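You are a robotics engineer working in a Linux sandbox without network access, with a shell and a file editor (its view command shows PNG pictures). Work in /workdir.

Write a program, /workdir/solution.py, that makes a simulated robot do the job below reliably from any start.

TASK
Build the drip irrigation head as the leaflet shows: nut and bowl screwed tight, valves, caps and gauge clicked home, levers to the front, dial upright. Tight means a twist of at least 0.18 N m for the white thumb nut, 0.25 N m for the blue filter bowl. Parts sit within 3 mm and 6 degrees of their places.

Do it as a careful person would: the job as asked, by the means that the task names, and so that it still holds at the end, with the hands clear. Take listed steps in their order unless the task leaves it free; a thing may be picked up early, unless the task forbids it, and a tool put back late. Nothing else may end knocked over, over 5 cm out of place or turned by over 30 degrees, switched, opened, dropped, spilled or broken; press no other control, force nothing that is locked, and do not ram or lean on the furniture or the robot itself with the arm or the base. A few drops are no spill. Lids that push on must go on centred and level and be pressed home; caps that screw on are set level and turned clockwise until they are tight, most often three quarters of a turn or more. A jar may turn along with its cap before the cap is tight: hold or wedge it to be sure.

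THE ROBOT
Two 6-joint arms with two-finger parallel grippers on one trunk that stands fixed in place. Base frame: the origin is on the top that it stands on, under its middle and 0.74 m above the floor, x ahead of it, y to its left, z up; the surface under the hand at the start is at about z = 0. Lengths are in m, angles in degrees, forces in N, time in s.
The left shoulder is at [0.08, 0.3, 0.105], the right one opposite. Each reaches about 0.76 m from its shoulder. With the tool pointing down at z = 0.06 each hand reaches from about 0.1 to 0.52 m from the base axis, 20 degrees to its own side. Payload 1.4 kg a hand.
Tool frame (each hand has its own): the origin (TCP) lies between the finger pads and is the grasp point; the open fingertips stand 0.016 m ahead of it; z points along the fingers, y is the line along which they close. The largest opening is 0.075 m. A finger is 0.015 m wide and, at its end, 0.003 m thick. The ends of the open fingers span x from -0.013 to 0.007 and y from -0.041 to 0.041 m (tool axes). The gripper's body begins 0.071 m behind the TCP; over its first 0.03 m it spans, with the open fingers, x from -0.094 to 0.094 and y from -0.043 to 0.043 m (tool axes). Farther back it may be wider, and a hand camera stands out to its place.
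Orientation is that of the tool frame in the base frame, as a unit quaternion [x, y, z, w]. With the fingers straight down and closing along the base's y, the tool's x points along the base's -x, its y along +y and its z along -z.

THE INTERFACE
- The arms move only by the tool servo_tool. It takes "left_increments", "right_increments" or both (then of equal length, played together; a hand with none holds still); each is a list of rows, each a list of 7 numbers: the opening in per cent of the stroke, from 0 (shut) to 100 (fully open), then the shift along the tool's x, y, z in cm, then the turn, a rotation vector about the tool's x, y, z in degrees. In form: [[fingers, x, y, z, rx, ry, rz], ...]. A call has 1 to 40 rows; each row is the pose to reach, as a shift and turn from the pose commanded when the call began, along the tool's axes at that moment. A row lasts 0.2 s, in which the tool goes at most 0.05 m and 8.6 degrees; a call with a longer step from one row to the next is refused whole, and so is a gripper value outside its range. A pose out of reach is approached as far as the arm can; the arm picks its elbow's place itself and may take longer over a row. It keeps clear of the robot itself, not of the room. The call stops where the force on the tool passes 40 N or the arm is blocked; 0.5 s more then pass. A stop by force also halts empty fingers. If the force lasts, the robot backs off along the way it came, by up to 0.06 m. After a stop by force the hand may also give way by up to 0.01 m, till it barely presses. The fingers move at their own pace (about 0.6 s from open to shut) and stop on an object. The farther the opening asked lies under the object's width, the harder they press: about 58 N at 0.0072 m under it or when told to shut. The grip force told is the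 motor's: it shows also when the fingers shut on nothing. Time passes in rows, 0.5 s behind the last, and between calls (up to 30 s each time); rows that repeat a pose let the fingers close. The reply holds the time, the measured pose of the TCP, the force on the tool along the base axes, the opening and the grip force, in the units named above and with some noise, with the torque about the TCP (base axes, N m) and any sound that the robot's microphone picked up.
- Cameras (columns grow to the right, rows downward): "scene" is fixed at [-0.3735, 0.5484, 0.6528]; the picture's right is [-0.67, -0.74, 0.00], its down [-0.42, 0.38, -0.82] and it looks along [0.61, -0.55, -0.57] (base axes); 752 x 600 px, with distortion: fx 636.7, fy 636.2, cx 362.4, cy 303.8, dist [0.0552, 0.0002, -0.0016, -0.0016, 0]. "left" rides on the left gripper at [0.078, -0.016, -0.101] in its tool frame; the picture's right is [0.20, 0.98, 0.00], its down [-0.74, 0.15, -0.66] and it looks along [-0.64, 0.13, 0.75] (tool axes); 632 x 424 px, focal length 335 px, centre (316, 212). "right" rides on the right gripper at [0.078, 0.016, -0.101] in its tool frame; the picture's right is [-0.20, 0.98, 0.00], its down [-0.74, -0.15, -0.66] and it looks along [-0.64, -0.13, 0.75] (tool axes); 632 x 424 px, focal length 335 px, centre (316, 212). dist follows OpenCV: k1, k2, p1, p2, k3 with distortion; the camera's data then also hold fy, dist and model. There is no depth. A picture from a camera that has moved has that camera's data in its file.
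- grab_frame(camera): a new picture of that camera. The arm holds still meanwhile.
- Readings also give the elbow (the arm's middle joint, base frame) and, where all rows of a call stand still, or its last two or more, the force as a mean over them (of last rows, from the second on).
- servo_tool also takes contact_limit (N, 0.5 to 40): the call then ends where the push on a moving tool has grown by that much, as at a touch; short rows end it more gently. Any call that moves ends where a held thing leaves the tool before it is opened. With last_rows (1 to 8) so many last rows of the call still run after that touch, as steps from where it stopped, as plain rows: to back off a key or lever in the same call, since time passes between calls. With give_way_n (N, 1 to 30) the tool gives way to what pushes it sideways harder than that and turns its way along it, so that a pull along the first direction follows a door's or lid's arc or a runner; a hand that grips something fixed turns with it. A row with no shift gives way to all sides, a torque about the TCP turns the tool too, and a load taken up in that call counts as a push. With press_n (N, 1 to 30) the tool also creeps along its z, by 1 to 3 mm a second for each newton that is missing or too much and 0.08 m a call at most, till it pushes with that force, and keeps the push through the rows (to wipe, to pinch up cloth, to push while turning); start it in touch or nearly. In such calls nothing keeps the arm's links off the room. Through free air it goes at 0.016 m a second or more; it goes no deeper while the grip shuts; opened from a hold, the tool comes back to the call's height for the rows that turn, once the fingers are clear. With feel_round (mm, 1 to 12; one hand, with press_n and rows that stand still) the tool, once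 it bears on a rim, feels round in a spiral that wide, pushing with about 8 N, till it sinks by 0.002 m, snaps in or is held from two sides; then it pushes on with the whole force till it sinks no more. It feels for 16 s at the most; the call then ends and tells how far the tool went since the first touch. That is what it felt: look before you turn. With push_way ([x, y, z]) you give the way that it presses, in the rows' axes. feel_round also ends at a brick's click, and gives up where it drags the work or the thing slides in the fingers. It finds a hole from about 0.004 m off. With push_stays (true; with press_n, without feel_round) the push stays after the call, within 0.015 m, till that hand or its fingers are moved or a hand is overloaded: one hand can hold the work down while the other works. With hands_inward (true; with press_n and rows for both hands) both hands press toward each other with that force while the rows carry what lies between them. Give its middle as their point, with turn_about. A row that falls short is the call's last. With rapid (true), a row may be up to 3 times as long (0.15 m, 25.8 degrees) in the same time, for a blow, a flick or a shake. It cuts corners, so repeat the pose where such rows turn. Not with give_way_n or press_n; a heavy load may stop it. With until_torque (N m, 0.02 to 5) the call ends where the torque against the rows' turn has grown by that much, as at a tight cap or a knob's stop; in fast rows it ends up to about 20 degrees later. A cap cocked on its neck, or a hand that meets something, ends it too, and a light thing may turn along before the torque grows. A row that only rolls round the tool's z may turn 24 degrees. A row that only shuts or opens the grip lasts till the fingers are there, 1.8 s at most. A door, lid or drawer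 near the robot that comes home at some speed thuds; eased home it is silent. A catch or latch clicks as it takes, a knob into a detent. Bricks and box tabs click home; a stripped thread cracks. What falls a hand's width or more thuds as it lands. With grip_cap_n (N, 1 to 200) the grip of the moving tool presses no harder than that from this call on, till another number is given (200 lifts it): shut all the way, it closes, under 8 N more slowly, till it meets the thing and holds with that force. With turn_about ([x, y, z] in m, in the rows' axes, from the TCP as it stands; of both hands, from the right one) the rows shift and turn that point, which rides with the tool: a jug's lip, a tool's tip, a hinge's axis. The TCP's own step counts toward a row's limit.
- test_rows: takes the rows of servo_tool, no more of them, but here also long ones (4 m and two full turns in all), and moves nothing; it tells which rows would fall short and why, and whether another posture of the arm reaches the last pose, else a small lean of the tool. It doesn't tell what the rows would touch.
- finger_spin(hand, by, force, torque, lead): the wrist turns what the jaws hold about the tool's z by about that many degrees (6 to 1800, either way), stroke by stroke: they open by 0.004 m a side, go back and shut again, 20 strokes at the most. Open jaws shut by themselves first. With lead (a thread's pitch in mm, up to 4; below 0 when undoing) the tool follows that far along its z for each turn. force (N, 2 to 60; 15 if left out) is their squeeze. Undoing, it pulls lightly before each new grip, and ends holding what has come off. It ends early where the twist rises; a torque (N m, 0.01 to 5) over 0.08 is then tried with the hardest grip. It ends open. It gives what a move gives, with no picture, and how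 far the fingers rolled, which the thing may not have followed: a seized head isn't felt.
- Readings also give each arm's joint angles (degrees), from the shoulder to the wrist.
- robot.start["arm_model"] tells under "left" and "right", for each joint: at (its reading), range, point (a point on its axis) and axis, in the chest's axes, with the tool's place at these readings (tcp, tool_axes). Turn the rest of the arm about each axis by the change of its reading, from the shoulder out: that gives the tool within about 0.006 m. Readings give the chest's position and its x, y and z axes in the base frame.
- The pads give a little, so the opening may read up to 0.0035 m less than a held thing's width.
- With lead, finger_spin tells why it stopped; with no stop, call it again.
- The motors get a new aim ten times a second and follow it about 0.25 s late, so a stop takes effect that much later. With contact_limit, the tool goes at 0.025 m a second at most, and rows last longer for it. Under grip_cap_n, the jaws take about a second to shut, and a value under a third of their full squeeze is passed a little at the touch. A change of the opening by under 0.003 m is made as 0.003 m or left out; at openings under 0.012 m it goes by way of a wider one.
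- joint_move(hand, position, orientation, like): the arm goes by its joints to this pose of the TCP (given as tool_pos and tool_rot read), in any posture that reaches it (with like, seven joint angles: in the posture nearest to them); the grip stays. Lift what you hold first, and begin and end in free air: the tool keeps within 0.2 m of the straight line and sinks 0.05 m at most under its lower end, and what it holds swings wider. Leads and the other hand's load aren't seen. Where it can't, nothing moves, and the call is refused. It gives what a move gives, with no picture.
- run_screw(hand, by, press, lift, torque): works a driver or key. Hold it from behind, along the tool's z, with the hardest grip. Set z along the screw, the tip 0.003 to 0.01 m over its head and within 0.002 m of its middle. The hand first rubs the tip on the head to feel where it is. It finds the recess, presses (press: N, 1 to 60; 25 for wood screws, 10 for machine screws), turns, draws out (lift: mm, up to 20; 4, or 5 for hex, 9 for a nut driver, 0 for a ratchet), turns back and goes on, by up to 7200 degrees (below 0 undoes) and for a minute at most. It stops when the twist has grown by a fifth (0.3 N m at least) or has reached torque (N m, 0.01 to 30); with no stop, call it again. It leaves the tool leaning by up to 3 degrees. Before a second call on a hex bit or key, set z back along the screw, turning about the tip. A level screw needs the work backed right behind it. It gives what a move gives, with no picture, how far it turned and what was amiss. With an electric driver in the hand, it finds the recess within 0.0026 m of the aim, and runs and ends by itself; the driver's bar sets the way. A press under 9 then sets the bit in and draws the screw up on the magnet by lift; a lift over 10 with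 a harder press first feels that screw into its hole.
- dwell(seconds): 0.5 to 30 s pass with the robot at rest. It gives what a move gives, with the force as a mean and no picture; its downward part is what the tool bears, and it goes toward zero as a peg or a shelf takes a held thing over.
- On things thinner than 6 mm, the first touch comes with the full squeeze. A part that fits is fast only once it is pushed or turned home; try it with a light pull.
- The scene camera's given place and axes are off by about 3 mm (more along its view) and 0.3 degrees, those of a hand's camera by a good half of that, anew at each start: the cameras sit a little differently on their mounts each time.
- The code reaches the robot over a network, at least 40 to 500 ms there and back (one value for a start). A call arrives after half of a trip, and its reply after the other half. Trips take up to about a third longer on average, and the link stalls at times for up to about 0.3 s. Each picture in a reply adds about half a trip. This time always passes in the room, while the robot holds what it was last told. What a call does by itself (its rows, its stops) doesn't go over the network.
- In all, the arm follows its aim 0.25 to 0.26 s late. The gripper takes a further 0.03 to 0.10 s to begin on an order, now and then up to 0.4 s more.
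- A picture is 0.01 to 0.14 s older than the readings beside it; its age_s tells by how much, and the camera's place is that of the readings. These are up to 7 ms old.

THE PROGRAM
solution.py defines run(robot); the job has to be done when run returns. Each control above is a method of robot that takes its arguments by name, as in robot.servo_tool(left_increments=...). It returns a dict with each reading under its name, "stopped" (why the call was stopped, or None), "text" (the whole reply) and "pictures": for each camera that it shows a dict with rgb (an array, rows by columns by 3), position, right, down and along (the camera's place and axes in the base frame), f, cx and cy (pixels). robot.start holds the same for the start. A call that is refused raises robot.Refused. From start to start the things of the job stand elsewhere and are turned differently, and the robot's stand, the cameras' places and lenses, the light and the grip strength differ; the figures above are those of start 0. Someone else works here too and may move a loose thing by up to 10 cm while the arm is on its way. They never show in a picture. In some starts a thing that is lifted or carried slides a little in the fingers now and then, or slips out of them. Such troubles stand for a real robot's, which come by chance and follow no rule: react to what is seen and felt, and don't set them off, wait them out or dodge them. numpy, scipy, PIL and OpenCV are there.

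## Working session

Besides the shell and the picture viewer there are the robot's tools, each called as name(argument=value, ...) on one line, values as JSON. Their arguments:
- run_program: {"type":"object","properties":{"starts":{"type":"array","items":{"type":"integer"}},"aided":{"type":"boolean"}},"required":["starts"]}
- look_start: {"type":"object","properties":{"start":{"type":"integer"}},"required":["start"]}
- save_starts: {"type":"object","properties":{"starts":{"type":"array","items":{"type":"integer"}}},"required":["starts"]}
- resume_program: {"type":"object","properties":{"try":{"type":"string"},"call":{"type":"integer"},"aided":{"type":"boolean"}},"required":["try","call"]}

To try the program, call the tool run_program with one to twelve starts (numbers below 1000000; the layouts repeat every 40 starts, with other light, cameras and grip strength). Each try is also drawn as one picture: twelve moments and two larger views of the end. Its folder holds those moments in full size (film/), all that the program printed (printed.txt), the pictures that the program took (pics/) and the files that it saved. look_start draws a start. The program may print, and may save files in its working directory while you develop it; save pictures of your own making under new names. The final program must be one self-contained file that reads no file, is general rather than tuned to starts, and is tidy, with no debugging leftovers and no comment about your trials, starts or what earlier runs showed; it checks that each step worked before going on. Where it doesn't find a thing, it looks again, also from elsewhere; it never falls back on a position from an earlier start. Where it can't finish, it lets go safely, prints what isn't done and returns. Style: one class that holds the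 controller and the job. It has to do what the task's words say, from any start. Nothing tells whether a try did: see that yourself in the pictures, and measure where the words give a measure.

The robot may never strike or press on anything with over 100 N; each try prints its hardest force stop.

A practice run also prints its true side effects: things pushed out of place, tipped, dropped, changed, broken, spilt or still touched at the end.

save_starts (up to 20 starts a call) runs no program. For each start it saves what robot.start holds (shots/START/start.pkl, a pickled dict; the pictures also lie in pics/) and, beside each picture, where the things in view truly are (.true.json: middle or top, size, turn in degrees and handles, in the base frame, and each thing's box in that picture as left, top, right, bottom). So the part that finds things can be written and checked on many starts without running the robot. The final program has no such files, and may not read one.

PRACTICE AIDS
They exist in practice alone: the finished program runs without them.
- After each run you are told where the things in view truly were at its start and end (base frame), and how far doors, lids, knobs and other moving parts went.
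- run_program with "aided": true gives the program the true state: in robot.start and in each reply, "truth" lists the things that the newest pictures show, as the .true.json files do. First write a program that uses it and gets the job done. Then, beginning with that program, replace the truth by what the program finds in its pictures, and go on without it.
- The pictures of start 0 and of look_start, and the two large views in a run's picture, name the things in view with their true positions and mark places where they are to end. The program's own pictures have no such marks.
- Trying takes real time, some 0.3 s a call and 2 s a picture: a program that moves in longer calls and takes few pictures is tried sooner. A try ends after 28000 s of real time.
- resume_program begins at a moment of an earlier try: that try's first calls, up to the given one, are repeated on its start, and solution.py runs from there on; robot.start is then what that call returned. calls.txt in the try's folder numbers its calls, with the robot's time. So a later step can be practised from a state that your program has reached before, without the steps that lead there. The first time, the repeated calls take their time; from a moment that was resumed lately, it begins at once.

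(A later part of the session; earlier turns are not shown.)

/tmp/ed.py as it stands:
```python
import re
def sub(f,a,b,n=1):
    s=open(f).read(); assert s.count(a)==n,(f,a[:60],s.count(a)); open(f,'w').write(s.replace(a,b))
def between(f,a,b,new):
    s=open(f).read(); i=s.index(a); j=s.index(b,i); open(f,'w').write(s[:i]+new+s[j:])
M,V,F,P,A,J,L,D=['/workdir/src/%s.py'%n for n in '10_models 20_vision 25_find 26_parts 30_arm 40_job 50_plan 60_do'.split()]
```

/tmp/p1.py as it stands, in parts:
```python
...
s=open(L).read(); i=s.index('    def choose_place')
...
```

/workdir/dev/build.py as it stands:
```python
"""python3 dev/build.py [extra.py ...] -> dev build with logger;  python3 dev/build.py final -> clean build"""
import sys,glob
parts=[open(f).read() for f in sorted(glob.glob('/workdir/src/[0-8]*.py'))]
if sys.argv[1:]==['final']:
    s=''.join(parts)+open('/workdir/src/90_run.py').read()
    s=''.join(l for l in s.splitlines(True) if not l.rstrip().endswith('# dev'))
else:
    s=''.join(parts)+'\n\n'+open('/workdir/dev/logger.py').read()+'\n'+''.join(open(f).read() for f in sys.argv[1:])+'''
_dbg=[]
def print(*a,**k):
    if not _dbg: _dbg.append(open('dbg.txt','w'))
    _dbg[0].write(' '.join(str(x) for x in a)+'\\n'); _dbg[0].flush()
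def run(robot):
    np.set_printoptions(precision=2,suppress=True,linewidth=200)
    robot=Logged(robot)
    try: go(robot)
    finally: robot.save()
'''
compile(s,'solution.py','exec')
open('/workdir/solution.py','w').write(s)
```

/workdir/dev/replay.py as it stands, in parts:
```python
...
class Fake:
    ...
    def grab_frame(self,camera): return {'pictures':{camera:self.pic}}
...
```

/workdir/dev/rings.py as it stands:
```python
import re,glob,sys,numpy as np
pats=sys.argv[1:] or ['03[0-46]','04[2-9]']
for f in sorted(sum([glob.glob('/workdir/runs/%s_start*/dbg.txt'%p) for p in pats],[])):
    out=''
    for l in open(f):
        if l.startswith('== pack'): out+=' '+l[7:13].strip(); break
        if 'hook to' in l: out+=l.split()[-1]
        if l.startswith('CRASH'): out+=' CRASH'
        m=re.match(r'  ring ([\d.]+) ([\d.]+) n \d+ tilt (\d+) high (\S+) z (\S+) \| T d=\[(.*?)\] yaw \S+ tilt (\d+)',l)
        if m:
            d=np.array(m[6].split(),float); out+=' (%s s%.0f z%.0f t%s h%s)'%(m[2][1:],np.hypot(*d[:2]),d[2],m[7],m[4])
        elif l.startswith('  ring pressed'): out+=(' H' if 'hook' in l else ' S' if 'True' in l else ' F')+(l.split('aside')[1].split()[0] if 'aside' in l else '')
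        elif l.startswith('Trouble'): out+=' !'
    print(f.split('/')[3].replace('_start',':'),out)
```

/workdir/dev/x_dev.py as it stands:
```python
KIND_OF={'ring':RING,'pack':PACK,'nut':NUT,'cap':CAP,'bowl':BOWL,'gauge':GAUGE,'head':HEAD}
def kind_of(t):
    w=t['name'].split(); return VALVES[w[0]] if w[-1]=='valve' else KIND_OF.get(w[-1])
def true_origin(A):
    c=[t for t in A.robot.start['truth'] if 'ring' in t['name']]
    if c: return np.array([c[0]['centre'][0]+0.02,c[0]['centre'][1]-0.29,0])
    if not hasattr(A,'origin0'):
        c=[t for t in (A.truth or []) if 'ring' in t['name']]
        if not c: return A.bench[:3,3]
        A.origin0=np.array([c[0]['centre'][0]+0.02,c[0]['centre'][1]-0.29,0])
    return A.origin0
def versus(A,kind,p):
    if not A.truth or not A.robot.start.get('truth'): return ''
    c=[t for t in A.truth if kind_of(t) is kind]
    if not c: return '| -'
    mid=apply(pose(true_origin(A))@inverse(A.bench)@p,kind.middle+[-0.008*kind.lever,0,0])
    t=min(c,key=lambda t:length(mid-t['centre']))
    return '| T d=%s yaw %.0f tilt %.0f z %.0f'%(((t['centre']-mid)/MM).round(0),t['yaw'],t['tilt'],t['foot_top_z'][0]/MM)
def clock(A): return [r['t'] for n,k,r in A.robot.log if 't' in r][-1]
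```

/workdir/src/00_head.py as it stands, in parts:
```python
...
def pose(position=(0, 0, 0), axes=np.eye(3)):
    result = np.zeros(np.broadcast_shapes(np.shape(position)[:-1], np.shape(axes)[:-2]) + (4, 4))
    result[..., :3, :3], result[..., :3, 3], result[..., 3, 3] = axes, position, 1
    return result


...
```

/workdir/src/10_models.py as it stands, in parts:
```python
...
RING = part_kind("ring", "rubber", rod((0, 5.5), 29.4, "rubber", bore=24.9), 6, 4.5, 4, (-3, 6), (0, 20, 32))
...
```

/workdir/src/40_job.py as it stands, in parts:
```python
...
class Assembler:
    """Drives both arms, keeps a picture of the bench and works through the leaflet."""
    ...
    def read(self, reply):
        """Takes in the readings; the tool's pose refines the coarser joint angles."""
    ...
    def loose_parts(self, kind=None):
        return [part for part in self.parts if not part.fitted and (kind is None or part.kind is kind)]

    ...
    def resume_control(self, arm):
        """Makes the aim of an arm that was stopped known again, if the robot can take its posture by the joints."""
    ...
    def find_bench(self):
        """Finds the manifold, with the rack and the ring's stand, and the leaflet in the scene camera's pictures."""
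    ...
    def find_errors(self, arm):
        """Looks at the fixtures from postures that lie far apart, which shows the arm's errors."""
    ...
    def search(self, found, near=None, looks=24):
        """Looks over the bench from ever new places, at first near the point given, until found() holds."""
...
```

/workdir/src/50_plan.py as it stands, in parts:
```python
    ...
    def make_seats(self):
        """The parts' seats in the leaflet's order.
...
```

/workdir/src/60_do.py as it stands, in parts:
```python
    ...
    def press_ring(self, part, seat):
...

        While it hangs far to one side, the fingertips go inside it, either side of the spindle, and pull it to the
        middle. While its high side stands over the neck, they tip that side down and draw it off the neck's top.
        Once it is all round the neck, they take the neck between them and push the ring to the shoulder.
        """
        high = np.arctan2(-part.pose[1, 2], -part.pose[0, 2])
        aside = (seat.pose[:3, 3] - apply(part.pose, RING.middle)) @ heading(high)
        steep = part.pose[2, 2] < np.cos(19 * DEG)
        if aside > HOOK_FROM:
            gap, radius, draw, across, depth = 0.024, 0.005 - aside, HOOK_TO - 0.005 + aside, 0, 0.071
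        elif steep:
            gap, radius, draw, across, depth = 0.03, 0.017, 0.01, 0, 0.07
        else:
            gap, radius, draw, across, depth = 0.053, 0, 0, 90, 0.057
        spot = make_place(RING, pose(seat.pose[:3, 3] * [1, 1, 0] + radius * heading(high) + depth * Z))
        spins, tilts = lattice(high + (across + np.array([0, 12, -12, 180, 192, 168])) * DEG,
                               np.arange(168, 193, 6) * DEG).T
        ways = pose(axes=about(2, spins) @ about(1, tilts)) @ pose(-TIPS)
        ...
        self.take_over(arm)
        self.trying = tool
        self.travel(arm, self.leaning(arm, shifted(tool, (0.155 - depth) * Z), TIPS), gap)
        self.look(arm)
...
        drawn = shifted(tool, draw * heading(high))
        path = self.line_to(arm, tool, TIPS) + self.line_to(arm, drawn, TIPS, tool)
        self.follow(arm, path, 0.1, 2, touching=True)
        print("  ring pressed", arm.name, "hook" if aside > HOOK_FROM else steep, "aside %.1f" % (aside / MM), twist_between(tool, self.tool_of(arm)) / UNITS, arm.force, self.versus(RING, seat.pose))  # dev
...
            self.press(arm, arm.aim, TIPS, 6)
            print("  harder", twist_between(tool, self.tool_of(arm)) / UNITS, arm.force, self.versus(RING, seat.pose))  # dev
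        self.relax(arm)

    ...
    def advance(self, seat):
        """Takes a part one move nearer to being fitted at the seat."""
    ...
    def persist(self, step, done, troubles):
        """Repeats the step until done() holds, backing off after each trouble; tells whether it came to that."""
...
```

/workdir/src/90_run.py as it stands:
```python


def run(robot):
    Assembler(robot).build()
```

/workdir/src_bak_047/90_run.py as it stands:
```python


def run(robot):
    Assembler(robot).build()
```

```bash
cd /workdir && python3 - <<'E'
import pickle,glob
L=pickle.load(open('runs/044_start507/log.pkl','rb')); m=L[0][2]['arm_model']
print({k:m[k]['point'] for k in m}, L[0][2]['chest position'])
open('dev/x_arm.py','w').write('ARM_MODEL=%r\n'%{k:{'point':[list(map(float,p)) for p in m[k]['point']]} for k in m})
E
cat dev/logger.py | head -30
cat > dev/e19.py <<'E'
# resumed: ring on the neck
HOOK_FROM,HOOK_TO=0.0035,0.018
def go(robot):
    try:
        print(list(robot.start)); s=dict(robot.dwell(seconds=0.5)); s['pictures']={c:robot.grab_frame(camera=c)['pictures'][c] for c in ('left','right','scene')}
        s['arm_model']=robot.start.get('arm_model',ARM_MODEL); s['truth']=[dict(name='ring',centre=[0.25,0.02,0.015])]; robot.start=s
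        A=Assembler(robot)
        for arm in A.arms: arm.astray=True; A.resume_control(arm)
        A.find_bench(); A.make_seats()
        for arm in A.arms: A.find_errors(arm)
        seat=A.seats[0]; A.search(lambda:A.loose_parts(RING),seat.pose[:3,3]); k=[0]; print('== ring hook to',HOOK_TO)
        def step(): k[0]+=1; A.advance(seat)
        A.persist(step,lambda:seat.done or k[0]>9,5)
        print('== pack',seat.done,clock(A))
    except Exception:
        import traceback; print('CRASH',traceback.format_exc())
E
python3 dev/build.py dev/x_dev.py dev/x_arm.py dev/e19.py
```

```text
{'left': [[0.06, 0.3, -0.0409], [0.08, 0.2998, 0.0], [0.08, 0.2998, 0.0], [0.1921, 0.2988, 0.2391], [0.4442, 0.2967, 0.2455], [0.4828, 0.2964, 0.171], [0.4428, 0.2963, 0.1362]], 'right': [[0.06, -0.3, -0.0409], [0.08, -0.2998, 0.0], [0.08, -0.2998, 0.0], [0.1956, -0.2988, 0.2374], [0.4471, -0.2967, 0.2561], [0.4851, -0.2964, 0.1814], [0.4449, -0.2963, 0.1469]]} [-0.0001, 0.0, 0.1051]
class Logged:
    """dev only: records every call and reply"""
    def __init__(self, robot):
        self._r = robot; self.Refused = robot.Refused; self.start = robot.start
        self.log = [('start', {}, self._strip(robot.start))]
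    def _strip(self, r):
        d = {k: v for k, v in r.items() if k != 'pictures'}
        d['pictures'] = {c: {k: v for k, v in p.items() if k != 'rgb'} for c, p in r.get('pictures', {}).items()}
        return d
    def __getattr__(self, name):
        f = getattr(self._r, name)
        def call(**kw):
            try:
                r = f(**kw)
            except self.Refused as e:
                self.log.append((name, kw, {'refused': str(e)})); raise
            self.log.append((name, kw, self._strip(r)))
            return r
        return call
    def note(self, what, /, **kw):
        self.log.append(('note:' + what, kw, {}))
    def save(self):
        import pickle
        pickle.dump(self.log, open('log.pkl', 'wb'))
```

resume_program(try="047_start367", call=51, aided=true)

```text
start 367: the program ran to its end; ended at 227 s after 71 calls; force stops 0; side effects: none; picture: runs/049_start367/film.png
truly, at the start (base frame, m): red sealing ring middle [0.25, 0.02, 0.015], turned -90.0 degrees; orange filter pack middle [0.509, -0.421, 0.007], turned -135.0 degrees; orange filter pack middle [0.486, -0.221, 0.007], turned 19.0 degrees; orange filter pack middle [0.138, -0.024, 0.007], turned -3.0 degrees; blue filter bowl middle [0.416, -0.053, 0.056], turned -95.0 degrees; small white cap middle [0.392, -0.216, 0.009], turned 19.0 degrees; pressure gauge middle [0.4, -0.315, 0.03], turned -90.0 degrees; red valve middle [0.392, -0.525, 0.042], turned -90.0 degrees; black outlet head middle [0.113, -0.552, 0.013], turned -70.0 degrees; blue valve middle [0.392, -0.395, 0.042], turned -90.0 degrees; black outlet head middle [0.177, -0.597, 0.013], turned -8.0 degrees; yellow valve middle [0.392, -0.59, 0.042], turned -90.0 degrees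; black outlet head middle [0.178, -0.455, 0.016], turned -63.0 degrees; green valve middle [0.392, -0.46, 0.042], turned -90.0 degrees; black outlet head middle [0.242, -0.631, 0.013], turned 36.0 degrees; drip manifold middle [0.27, -0.27, 0.07], turned -90.0 degrees
truly, at the end (base frame, m): red sealing ring middle [0.271, -0.135, 0.053], turned -158.0 degrees; orange filter pack middle [0.509, -0.421, 0.007], turned -135.0 degrees; orange filter pack middle [0.486, -0.221, 0.007], turned 19.0 degrees; orange filter pack middle [0.141, -0.195, 0.007], turned -84.0 degrees; orange filter pack middle [0.138, -0.024, 0.007], turned -3.0 degrees; white thumb nut middle [0.338, 0.046, 0.008], turned 38.0 degrees; blue filter bowl middle [0.416, -0.053, 0.056], turned -95.0 degrees; small white cap middle [0.392, -0.216, 0.009], turned 19.0 degrees; pressure gauge middle [0.4, -0.315, 0.03], turned -90.0 degrees; red valve middle [0.392, -0.525, 0.042], turned -90.0 degrees; black outlet head middle [0.113, -0.552, 0.013], turned -70.0 degrees; blue valve middle [0.392, -0.395, 0.042], turned -90.0 degrees; black outlet head middle [0.177, -0.597, 0.013], turned -8.0 degrees; yellow valve middle [0.392, -0.59, 0.042], turned -90.0 degrees; black outlet head middle [0.178, -0.455, 0.016], turned -63.0 degrees; green valve middle [0.392, -0.46, 0.042], turned -90.0 degrees
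```

resume_program(try="047_start367", call=125, aided=true)

```text
start 367: the program ran to its end; ended at 330 s after 49 calls; force stops 0; side effects: none; picture: runs/050_start367/film.png
truly, at the start (base frame, m): red sealing ring middle [0.25, 0.02, 0.015], turned -90.0 degrees; orange filter pack middle [0.509, -0.421, 0.007], turned -135.0 degrees; orange filter pack middle [0.486, -0.221, 0.007], turned 19.0 degrees; orange filter pack middle [0.138, -0.024, 0.007], turned -3.0 degrees; blue filter bowl middle [0.416, -0.053, 0.056], turned -95.0 degrees; small white cap middle [0.392, -0.216, 0.009], turned 19.0 degrees; pressure gauge middle [0.4, -0.315, 0.03], turned -90.0 degrees; red valve middle [0.392, -0.525, 0.042], turned -90.0 degrees; black outlet head middle [0.113, -0.552, 0.013], turned -70.0 degrees; blue valve middle [0.392, -0.395, 0.042], turned -90.0 degrees; black outlet head middle [0.177, -0.597, 0.013], turned -8.0 degrees; yellow valve middle [0.392, -0.59, 0.042], turned -90.0 degrees; black outlet head middle [0.178, -0.455, 0.016], turned -63.0 degrees; green valve middle [0.392, -0.46, 0.042], turned -90.0 degrees; black outlet head middle [0.242, -0.631, 0.013], turned 36.0 degrees; drip manifold middle [0.27, -0.27, 0.07], turned -90.0 degrees
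truly, at the end (base frame, m): red sealing ring middle [0.271, -0.134, 0.053], turned -136.0 degrees; orange filter pack middle [0.509, -0.421, 0.007], turned -135.0 degrees; orange filter pack middle [0.486, -0.221, 0.007], turned 19.0 degrees; orange filter pack middle [0.141, -0.195, 0.007], turned -84.0 degrees; orange filter pack middle [0.138, -0.024, 0.007], turned -3.0 degrees; white thumb nut middle [0.338, 0.046, 0.008], turned 38.0 degrees; blue filter bowl middle [0.416, -0.053, 0.056], turned -95.0 degrees; small white cap middle [0.392, -0.216, 0.009], turned 19.0 degrees; pressure gauge middle [0.4, -0.315, 0.03], turned -90.0 degrees; red valve middle [0.392, -0.525, 0.042], turned -90.0 degrees; black outlet head middle [0.113, -0.552, 0.013], turned -70.0 degrees; blue valve middle [0.392, -0.395, 0.042], turned -90.0 degrees; black outlet head middle [0.177, -0.597, 0.013], turned -8.0 degrees; yellow valve middle [0.392, -0.59, 0.042], turned -90.0 degrees; black outlet head middle [0.178, -0.455, 0.016], turned -63.0 degrees; green valve middle [0.392, -0.46, 0.042], turned -90.0 degrees
```

resume_program(try="047_start367", call=242, aided=true)

```text
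start 367: the program ran to its end; ended at 581 s after 48 calls; force stops 0; side effects: none; picture: runs/051_start367/film.png
truly, at the start (base frame, m): red sealing ring middle [0.25, 0.02, 0.015], turned -90.0 degrees; orange filter pack middle [0.509, -0.421, 0.007], turned -135.0 degrees; orange filter pack middle [0.486, -0.221, 0.007], turned 19.0 degrees; orange filter pack middle [0.138, -0.024, 0.007], turned -3.0 degrees; blue filter bowl middle [0.416, -0.053, 0.056], turned -95.0 degrees; small white cap middle [0.392, -0.216, 0.009], turned 19.0 degrees; pressure gauge middle [0.4, -0.315, 0.03], turned -90.0 degrees; red valve middle [0.392, -0.525, 0.042], turned -90.0 degrees; black outlet head middle [0.113, -0.552, 0.013], turned -70.0 degrees; blue valve middle [0.392, -0.395, 0.042], turned -90.0 degrees; black outlet head middle [0.177, -0.597, 0.013], turned -8.0 degrees; yellow valve middle [0.392, -0.59, 0.042], turned -90.0 degrees; black outlet head middle [0.178, -0.455, 0.016], turned -63.0 degrees; green valve middle [0.392, -0.46, 0.042], turned -90.0 degrees; black outlet head middle [0.242, -0.631, 0.013], turned 36.0 degrees; drip manifold middle [0.27, -0.27, 0.07], turned -90.0 degrees
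truly, at the end (base frame, m): red sealing ring middle [0.27, -0.134, 0.053], turned -136.0 degrees; orange filter pack middle [0.509, -0.421, 0.007], turned -135.0 degrees; orange filter pack middle [0.486, -0.221, 0.007], turned 19.0 degrees; orange filter pack middle [0.138, -0.024, 0.007], turned -3.0 degrees; white thumb nut middle [0.338, 0.046, 0.008], turned 38.0 degrees; blue filter bowl middle [0.416, -0.053, 0.056], turned -95.0 degrees; small white cap middle [0.392, -0.216, 0.009], turned 19.0 degrees; pressure gauge middle [0.4, -0.315, 0.03], turned -90.0 degrees; red valve middle [0.392, -0.525, 0.042], turned -90.0 degrees; black outlet head middle [0.113, -0.552, 0.013], turned -70.0 degrees; blue valve middle [0.392, -0.395, 0.042], turned -90.0 degrees; black outlet head middle [0.177, -0.597, 0.013], turned -8.0 degrees; yellow valve middle [0.392, -0.59, 0.042], turned -90.0 degrees; black outlet head middle [0.178, -0.455, 0.016], turned -63.0 degrees; green valve middle [0.392, -0.46, 0.042], turned -90.0 degrees; black outlet head middle [0.242, -0.631, 0.013], turned 36.0 degrees
```

```bash
cd /workdir && cp v/final_047.py solution.py; python3 dev/rings.py 049 05[01]; grep -h "pressed\|Trouble" runs/049*/dbg.txt runs/05[01]*/dbg.txt | cut -c1-170
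```

```text
049:367 0.018 H6.8 (.79 s1 z14 t19 h17) S2.0 (.78 s1 z13 t17 h15) S0.9 (.77 s0 z12 t16 h15) F1.4 (.60 s1 z-0 t0 h-43) True
050:367 0.018 H15.4 (.82 s1 z13 t16 h47) F1.2 (.64 s1 z-0 t0 h-20) True
051:367 0.018 H10.6 (.81 s2 z14 t24 h83) S2.6 (.54 s1 z-0 t0 h-157) True
  ring pressed right hook aside 6.8 [ 8.37  4.44  2.09 -1.19  1.5   0.46] [-4.8 -2.   0.2] | T d=[-1. -0. 14.] yaw -159 tilt 19 z 54
  ring pressed right True aside 2.0 [ 3.22  0.14  6.63 -0.38  0.97  0.83] [-3.4 -1.4  0.9] | T d=[-1. -0. 13.] yaw -159 tilt 17 z 54
  ring pressed right True aside 0.9 [ 2.    0.81  5.65 -0.69  1.08  0.51] [-5.7 -1.1 -0.2] | T d=[ 0. -0. 13.] yaw -158 tilt 16 z 54
  ring pressed right False aside 1.4 [ 1.16 -0.6   3.58  0.2  -0.41  0.11] [-3.2 -3.5  2.1] | T d=[ 1. -0. -0.] yaw -158 tilt 0 z 50
  ring pressed right hook aside 15.4 [ 5.54 21.23  4.15 -1.22  0.77 -0.26] [-2.3 -4.6 -1.3] | T d=[ 0. -1. 13.] yaw -139 tilt 16 z 55
  ring pressed right False aside 1.2 [ 0.57  0.62  6.48  0.41 -0.66  0.51] [-2.7 -3.   3.5] | T d=[ 0. -0. 12.] yaw -137 tilt 12 z 55
  ring pressed right hook aside 10.6 [ 0.01  8.04  2.28 -3.72  0.55 -0.01] [-2.4 -4.4  1. ] | T d=[ 0. -2. 14.] yaw -138 tilt 24 z 48
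  ring pressed right True aside 2.6 [ 1.64 10.84  3.43  0.1  -0.39 -0.46] [-1.2 -3.7 -1.4] | T d=[ 0.  1. -0.] yaw -136 tilt 0 z 50
```

```bash
cd /workdir && cat > /tmp/e.py <<'E'
exec(open('/tmp/ed.py').read())
sub(D,'''        if aside > HOOK_FROM:
            gap, radius, draw, across, depth = 0.024, 0.005 - aside, HOOK_TO - 0.005 + aside, 0, 0.071''','''        if aside > 0.004:
            gap, radius, draw, across, depth = 0.024, 0.005 - aside, 0.013 + aside, 0, 0.071''')
sub(D,'"hook" if aside > HOOK_FROM else','"hook" if aside > 0.004 else')
E
python3 /tmp/e.py; cat > dev/loops.py <<'E'
import re,glob,collections,sys
pats=sys.argv[1:] or ['03[2-46]','04[2-4]']
C=collections.defaultdict(list); T=collections.Counter()
for f in sorted(sum([glob.glob('/workdir/runs/%s_start*/dbg.txt'%p) for p in pats],[])):
    name=f.split('/')[3].replace('_start',':')
    for sec in re.split(r'^== ',open(f).read(),flags=re.M)[1:]:
        kind=sec.split(' t ')[0].split()[-1]
        if kind=='end': continue
        for key,pat in (('rims','  over rim'),('picks','  to '),('seen','  seen'),('strokes','  stroke at'),('trouble','Trouble'),('unanch','    look'),('harder','  harder')):
            C[kind,key].append((sec.count(pat),name))
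        for t in re.findall(r'Trouble: (.*)',sec): T[re.sub(r'\(.*|red |blue |green |yellow ','',t)]+=1
for k,v in sorted(C.items()):
    v.sort(reverse=True); med=v[len(v)//2][0]
    if v[0][0]>med+1: print(k,len(v),'med',med,' '.join('%d@%s'%x for x in v[:5]))
print(T.most_common())
E
python3 dev/loops.py; cat runs/03[5]_*/printed.txt runs/04[0157]_*/printed.txt | grep Trouble | sed 's/(.*//; s/red \|blue \|green \|yellow //' | sort | uniq -c | sort -rn
```

```text
('bowl', 'seen') 54 med 1 3@044:507 3@044:238 2@044:337 2@043:337 2@043:137
('bowl', 'unanch') 54 med 1 6@044:238 5@032:159 4@033:238 4@033:198 4@032:158
('cap', 'seen') 52 med 1 3@032:140 1@044:507 1@044:504 1@044:499 1@044:490
('cap', 'trouble') 52 med 0 2@032:140 1@044:504 0@044:507 0@044:499 0@044:490
('gauge', 'picks') 54 med 1 9@033:238 7@033:215 6@032:137 5@043:337 5@042:298
('gauge', 'rims') 54 med 1 21@033:215 16@043:335 14@033:238 8@042:298 6@043:337
('gauge', 'seen') 54 med 1 4@044:337 4@043:337 4@043:137 4@042:337 4@032:137
('gauge', 'trouble') 54 med 0 9@033:238 7@033:215 2@043:335 2@042:298 2@032:137
('gauge', 'unanch') 54 med 0 5@043:337 5@033:238 4@042:337 2@044:337 2@043:137
('head', 'picks') 203 med 1 3@044:504 3@044:335 3@044:238 3@044:215 3@043:482
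('head', 'rims') 203 med 1 3@032:132 2@033:182 1@044:507 1@044:507 1@044:507
('head', 'seen') 203 med 1 5@033:182 5@032:158 5@032:148 5@032:142 4@043:337
('head', 'trouble') 203 med 0 9@032:158 5@032:148 2@032:142 1@034:246 1@034:245
('head', 'unanch') 203 med 0 5@032:148 4@034:245 4@034:245 4@033:228 4@033:198
('nut', 'rims') 54 med 1 5@044:504 4@033:169 2@032:140 2@032:122 1@044:507
('nut', 'strokes') 54 med 11 16@044:504 16@042:331 16@034:251 16@034:246 16@034:245
('pack', 'seen') 216 med 1 5@032:135 3@034:251 3@034:251 3@034:246 3@033:222
('pack', 'trouble') 216 med 0 5@032:135 2@043:484 2@042:331 2@034:251 2@034:246
('pack', 'unanch') 216 med 1 8@042:331 7@044:504 5@034:251 3@043:484 3@034:251
('ring', 'harder') 54 med 0 7@033:198 1@044:215 1@043:337 1@043:137 1@034:255
('valve', 'rims') 208 med 1 5@044:507 4@042:298 4@033:182 4@032:122 3@044:499
('valve', 'unanch') 208 med 0 5@044:507 2@044:335 2@043:335 2@043:298 2@042:335
[('the pack is not where it was seen.', 21), ('the right arm fell short.', 18), ('the gauge does not come down to its place.', 11), ('the left arm fell short.', 8), ('the gauge does not go in.', 7), ('the gauge did not click home.', 4), ('the bowl slipped out of the fingers.', 4), ('the fingers did not close on the pack ', 3), ('the valve slid through the fingers.', 3), ('the gauge is not where it was seen.', 2), ('the cap is not where it was seen.', 2), ('the fingers do not get round the part.', 2), ('the bowl is not where it was seen.', 1), ('the fingers did not close on the cap ', 1), ('the right arm was held up on its way.', 1), ('the head did not click home.', 1), ('the gauge does not sit still in the fingers.', 1), ('the pack slipped out of the fingers.', 1), ('the nut is not where it was seen.', 1), ('the gauge slipped out of the fingers.',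 1), ('the gauge does not show clearly.', 1)]
     26 Trouble: the pack is not where it was seen.
     12 Trouble: the gauge is not where it was seen.
      9 Trouble: the fingers did not close on the pack 
      8 Trouble: the ring is not on the neck.
      6 Trouble: the fingers stand on something.
      6 Trouble: no ring is to be seen.
      5 Trouble: the fingers did not close on the ring 
      5 Trouble: the bowl is not where it was seen.
      4 Trouble: the gauge does not go in.
      3 Trouble: the head is not where it was seen.
      3 Trouble: the gauge slipped out of the fingers.
      3 Trouble: the fingers do not get round the part.
      2 Trouble: the pack does not show clearly.
      2 Trouble: the nut is not where it was seen.
      2 Trouble: the gauge did not click home.
      2 Trouble: the fingers did not close on the nut 
      1 Trouble: the valve slid through the fingers.
      1 Trouble: the ring slipped out of the fingers.
      1 Trouble: the ring is not where it was seen.
      1 Trouble: the pack slipped out of the fingers.
      1 Trouble: the left arm fell short.
      1 Trouble: the head slipped out of the fingers.
      1 Trouble: the head does not show clearly.
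      1 Trouble: the head did not click home.
      1 Trouble: the fingers did not close on the head 
      1 Trouble: the cap is not where it was seen.
      1 Trouble: the bowl slipped out of the fingers.
      1 Trouble: no bowl is to be seen.
```

```bash
cd /workdir && grep -l "close on the ring" runs/*/printed.txt | xargs -n1 dirname | while read d; do echo $d: $(head -3 $d/printed.txt | tr '\n' ' '); done; sed -n '/^== nut/,/^== bowl/p' runs/044_start504/dbg.txt | grep "rim\|sunk\|load\|look\| to " | cut -c1-175 | head -32
```

```text
runs/035_start304: Trouble: the ring slipped out of the fingers. Trouble: the fingers did not close on the ring (gap 0 mm). Trouble: the fingers did not close on the ring (gap 0 mm).
runs/045_start338: Trouble: the fingers did not close on the ring (gap 0 mm). The head is built.
runs/047_start366: Trouble: the fingers did not close on the ring (gap 0 mm). Trouble: the fingers did not close on the pack (gap 0 mm). Trouble: the pack is not where it was seen.
    look left score 0.00 n 0 reach 6 surprise 0.0 moved [ 0.  0. -0.  0.  0.  0.]
  load 0.76 1.0 [-0.14  0.28 -0.42 -0.16  0.55  0.04] slid 0.76 [ 0.12  0.26 -0.77 -0.17  0.9   0.05] | T d=[-0. -0.  0.] yaw 87 tilt 1 z 159
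  to final [267.3  270.31 135.  ] lean 16
  load 0.77 0.8 [-0.11  0.2  -0.47 -0.02  0.31  0.  ] slid 0.78 [ 0.1   0.16 -0.76 -0.01  0.59  0.  ] | T d=[ 1.  0. -1.] yaw 87 tilt 3 z 144
  over rim 138 [-0.15 -0.19 10.23 -0.56 -3.16 -0.22]
  sunk 0 [ 0.49  0.02  1.14 -0.04 -0.68 -0.18] 5.5 | T d=[0. 0. 0.] yaw 87 tilt 0 z 135
  sunk 3 [ 0.46  0.09  1.31 -0.03 -0.65 -0.16] 7.6000000000000005 | T d=[0. 0. 0.] yaw 87 tilt 0 z 135
  sunk 8 [ 0.53  0.01  1.21 -0.02 -0.61 -0.18] 12.3 | T d=[0. 0. 0.] yaw 87 tilt 0 z 135
  load 0.86 0.9 [-0.04  0.25 -0.43 -0.06  0.63  0.02] slid 0.86 [ 0.2   0.22 -0.76 -0.1   0.99  0.03] | T d=[ 0.  0. -0.] yaw 87 tilt 2 z 141
  over rim 138 [ 0.13 -0.08  6.38 -0.51 -1.88 -0.08]
  sunk 0 [ 0.27 -0.25  1.17 -0.3  -0.76 -0.05] 4.5 | T d=[0. 0. 0.] yaw 88 tilt 0 z 135
  sunk 3 [ 0.22 -0.2   1.23 -0.27 -0.75 -0.05] 6.1 | T d=[0. 0. 0.] yaw 88 tilt 0 z 135
  sunk 8 [ 0.28 -0.43  1.23 -0.25 -0.69 -0.13] 11.1 | T d=[0. 0. 0.] yaw 88 tilt 0 z 135
  load 0.83 0.7 [-0.05  0.19 -0.22 -0.09  0.67  0.03] slid 0.83 [ 0.03  0.17 -0.32 -0.1   0.83  0.03] | T d=[ 0.  0. -0.] yaw 88 tilt 3 z 140
  over rim 138 [ 1.76 -0.22  5.96 -0.21 -1.94 -0.42]
  sunk 0 [ 0.52  0.06  1.2  -0.02 -0.55 -0.27] 7.0 | T d=[0. 0. 0.] yaw 87 tilt 0 z 135
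  sunk 3 [ 0.46  0.06  1.36 -0.02 -0.51 -0.27] 8.7 | T d=[0. 0. 0.] yaw 88 tilt 0 z 135
  sunk 8 [ 0.54  0.    1.15 -0.03 -0.43 -0.28] 13.6 | T d=[0. 0. 0.] yaw 88 tilt 0 z 135
  load 0.82 0.6 [-0.06  0.15 -0.15 -0.14  0.5   0.04] slid 0.83 [ 0.03  0.14 -0.27 -0.15  0.63  0.04] | T d=[-0. -0. -1.] yaw 88 tilt 3 z 139
  over rim 138 [-1.46  1.28  5.24 -0.29 -2.16 -0.06]
  sunk 0 [-0.31  0.09  1.53 -0.57 -1.23 -0.12] 0.8000000000000003 | T d=[0. 0. 0.] yaw 88 tilt 0 z 135
  sunk 3 [-0.29  0.08  1.53 -0.55 -1.15 -0.12] 5.8 | T d=[0. 0. 0.] yaw 88 tilt 0 z 135
  sunk 8 [-0.19  0.07  1.32 -0.55 -1.07 -0.12] 9.2 | T d=[0. 0. 0.] yaw 88 tilt 0 z 135
  load 0.82 1.0 [-0.12  0.17  0.1  -0.26  0.91  0.07] slid 0.83 [-0.09  0.16  0.08 -0.25  1.03  0.07] | T d=[-0. -0. -1.] yaw 88 tilt 2 z 141
  over rim 138 [ 0.58 -1.7   7.32 -0.32 -1.67 -0.14]
  sunk 0 [ 0.76 -1.45  3.76 -0.03 -0.74 -0.29] 3.0 | T d=[ 0. -1.  3.] yaw 88 tilt 1 z 138
  sunk 3 [ 0.12 -0.59  0.88  0.18 -0.69 -0.18] 4.4 | T d=[0. 0. 0.] yaw 88 tilt 0 z 135
  stroke at 10 sunk 0.5 0.05 [-0.8   0.27 -1.43 -0.58 -0.13  0.73] | T d=[0. 0. 6.] yaw -61 tilt 0 z 135
  stroke at 10 sunk 1.0 0.09 [-0.86 -0.05 -1.24 -0.11 -0.25  0.2 ] | T d=[0. 0. 6.] yaw 149 tilt 0 z 134
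  stroke at 10 sunk 1.5 0.06 [-0.68  0.12 -0.99 -0.42 -0.15  0.39] | T d=[0. 0. 5.] yaw -1 tilt 0 z 134
  stroke at 10 sunk 2.0 0.07 [-0.85  0.12 -1.04 -0.29 -0.3   0.58] | T d=[0. 0. 5.] yaw -150 tilt 0 z 133
  stroke at 10 sunk 2.5 0.06 [-0.97 -0.17 -1.07 -0.35 -0.65  0.47] | T d=[0. 0. 5.] yaw 60 tilt 0 z 133
```

```bash
cd /workdir && ls && ls src && grep -n "def pass_rim" -A48 src/60_do.py
```

```text
dev
kin.py
mont.py
pics
runs
shots
solution.py
src
src_bak_025
src_bak_026
src_bak_027
src_bak_031
src_bak_032
src_bak_034
src_bak_035
src_bak_037
src_bak_038
src_bak_040
src_bak_045
src_bak_047
start0
tab.py
v
00_head.py
10_models.py
20_vision.py
25_find.py
26_parts.py
30_arm.py
40_job.py
50_plan.py
60_do.py
90_run.py
215:    def pass_rim(self, arm, target, rim, bottom, narrow):
216-        """Lowers the load's foot past a rim; where it stands on the rim, it lifts it and tries round about."""
217-        entry, depth = max(rim - 0.004, bottom), max(rim - 0.014, bottom - 0.002 * narrow)
218-        for offset in SEEK:
219-            aim = shifted(target, offset)
220-            self.approach(arm, self.holding_at(arm, aim, entry), arm.load.grasp[:3, 3], rim + 0.004 - entry,
221-                          (0.6 if narrow else 1.5) * MM)
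222-            if narrow or offset.any():
223-                self.check_load(arm)
224-                self.trim(arm, arm.load.grasp[:3, 3], aim[:3, 3], 0.4 * MM)
225-            foot, goal = arm.load.grasp[:3, 3], self.holding_at(arm, aim, entry)
226-            print("  over rim %.0f" % (rim / MM), twist_between(target, self.tool_of(arm) @ arm.load.grasp) / UNITS)  # dev
227-            free, flex = arm.push, FLEX * min(1, angle_between(goal[:3, 2], -Z) / (25 * DEG)) ** 2
228-            self.sink(arm, foot, apply(goal, foot), self.line_to(arm, self.holding_at(arm, aim, depth), foot, goal))
229-            rest = arm.aim
230-            for force in (0, 3, 8) if narrow else (0, 3):
231-                if force:
232-                    self.press(arm, rest, foot, force)
233-                print("  sunk", force, twist_between(target, self.tool_of(arm) @ arm.load.grasp) / UNITS, arm.push - free, self.versus(arm.load.kind, target))  # dev
234-                height = self.foot_of(arm)[2] + flex * max(arm.push - free, 0)
235-                if self.snaps or height < max(rim - 0.0035, (rim + bottom) / 2):
236-                    return
237-            self.glide(arm, self.holding_at(arm, aim, rim + 0.007), foot, touching=True)
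238-        raise Trouble("the %s does not go in" % arm.load.kind.name)
239-
240-    def set_down(self, arm, place, target):
241-        """Lowers the load until it rests at the target."""
242-        height = target[2, 3]
243-        for rim, following in zip(place.rims, place.rims[1:] + [None]):
244-            self.pass_rim(arm, target, rim, height if following is None else following + 0.005, following is None)
245-        if place.pushed:
246-            return self.push_home(arm)
247-        foot = arm.load.grasp[:3, 3]
248-        if not place.rims:
249-            self.approach(arm, self.holding_at(arm, target), foot, 0.008, 1.5 * MM)
250-            self.sink(arm, foot, target[:3, 3] - 0.003 * Z)
251-        for press in (0.002, 0.006, 0.012):
252-            print("  down", twist_between(target, self.tool_of(arm) @ arm.load.grasp) / UNITS, arm.push, self.versus(arm.load.kind, target))  # dev
253-            if self.foot_of(arm)[2] < height + (0.0015 if place.rims else 0.0028):
254-                return
255-            self.glide(arm, self.holding_at(arm, target, height - press), foot, touching=True)
256-        allowed = 0.004 if place.rims or place.final else 0.011 * (1 + arm.load.troubles)
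257-        if self.foot_of(arm)[2] > height + allowed:
258-            raise Trouble("the %s does not come down to its place" % arm.load.kind.name)
259-
260-    def push_home(self, arm):
261-        """Pushes the load down, ever harder, until it clicks."""
262-        rest = arm.aim
263-        for force in range(8, 45, 4):
```

```bash
cd /workdir && diff -r src_bak_047 src; grep -n "HOOK_" src/*.py
```

```text
diff -r src_bak_047/10_models.py src/10_models.py
165c165,166
< RING_ON_NECK = ring_poses(np.array([0, FILTER_Y, 50]) * MM, ((10, 58, 0), (12, 66, 0), (22, 67, 1.5), (31, 67.5, 4)))
---
> RING_ON_NECK = ring_poses(np.array([0, FILTER_Y, 50]) * MM,
>                           ((10, 58, 0), (12, 66, 0), (22, 67, 1.5), (31, 67.5, 4), (33, 67.5, 8.5), (33, 68, 13)))
diff -r src_bak_047/60_do.py src/60_do.py
272c272
<         """Presses down the ring where it hangs cocked on the neck.
---
>         """Works the ring down where it hangs cocked on the neck.
274c274,275
<         While its high side stands over the neck, both fingertips tip that side down and draw it off the neck's top.
---
>         While it hangs far to one side, the fingertips go inside it, either side of the spindle, and pull it to the
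>         middle. While its high side stands over the neck, they tip that side down and draw it off the neck's top.
277a279
>         aside = (seat.pose[:3, 3] - apply(part.pose, RING.middle)) @ heading(high)
279c281,286
<         gap, radius, across, depth = (0.03, 0.017, 0, 0.07) if steep else (0.053, 0, 90, 0.057)
---
>         if aside > 0.004:
>             gap, radius, draw, across, depth = 0.024, 0.005 - aside, 0.013 + aside, 0, 0.071
>         elif steep:
>             gap, radius, draw, across, depth = 0.03, 0.017, 0.01, 0, 0.07
>         else:
>             gap, radius, draw, across, depth = 0.053, 0, 0, 90, 0.057
294,295c301,302
<         self.approach(arm, tool, TIPS, (0.088 if steep else 0.08) - depth, 0.8 * MM)
<         drawn = shifted(tool, 0.01 * steep * heading(high))
---
>         self.approach(arm, tool, TIPS, (0.088 if draw else 0.08) - depth, 0.8 * MM)
>         drawn = shifted(tool, draw * heading(high))
298,299c305,306
<         print("  ring pressed", arm.name, steep, twist_between(tool, self.tool_of(arm)) / UNITS, arm.force, self.versus(RING, seat.pose))  # dev
<         if not steep and apply(self.tool_of(arm), TIPS)[2] > depth + 0.006:
---
>         print("  ring pressed", arm.name, "hook" if aside > 0.004 else steep, "aside %.1f" % (aside / MM), twist_between(tool, self.tool_of(arm)) / UNITS, arm.force, self.versus(RING, seat.pose))  # dev
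>         if not draw and apply(self.tool_of(arm), TIPS)[2] > depth + 0.006:
426c433
<             if part.kind is RING and away < 0.01:
---
>             if part.kind is RING and away < 0.02:
```

```bash
cd /workdir && grep -n "rims\|Place(" src/*.py | head -30
```

```text
src/30_arm.py:239:def make_place(kind, p, rims=(), final=False, pushed=False, drop=0.0):
src/30_arm.py:240:    """Where a part can rest, with the heights of the rims that it passes on the way and the turns it may not have."""
src/30_arm.py:244:    return SimpleNamespace(kind=kind, pose=shifted(p, drop * Z), rims=list(rims), final=final, pushed=pushed,
src/30_arm.py:246:                           rise=max([0.02] + [rim + 0.008 - p[2, 3] for rim in rims]))
src/40_job.py:536:        rims = [np.r_[place.pose[:2, 3], rim] for place in places for rim in place.rims]
src/40_job.py:537:        rims += list(apply(self.bench, RACK_HOLES + 0.011 * Z)) if kind.racked else []
src/40_job.py:538:        caught = [p for rim in rims if kind is self.fallen for p in pose(rim - 0.003 * Z) @ COCKED]
src/50_plan.py:8:        it passes the rims on its way down.
src/50_plan.py:10:        def add(kind, y, home, loose, rims, fastening=None, thread=None):
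src/50_plan.py:12:                return make_place(kind, self.bench @ pose([0, y * MM, loose * MM]), np.array(rims) * MM, final,
src/50_plan.py:90:            cost += bool(place.rims) * np.maximum(lean[chosen] / (5 * DEG) - 9, 0) ** 2
src/50_plan.py:130:        here = make_place(kind, part.pose, seat.loose.rims if self.on_seat(part, seat) else ())
src/50_plan.py:163:        to_go = [place.barred + 3 * (abs(place.pose[2, 2]) < 0.9) + 3 * part.troubles * len(place.rims)
src/60_do.py:243:        for rim, following in zip(place.rims, place.rims[1:] + [None]):
src/60_do.py:248:        if not place.rims:
src/60_do.py:253:            if self.foot_of(arm)[2] < height + (0.0015 if place.rims else 0.0028):
src/60_do.py:256:        allowed = 0.004 if place.rims or place.final else 0.011 * (1 + arm.load.troubles)
src/60_do.py:455:            if arm.load is not None and place.rims:
```

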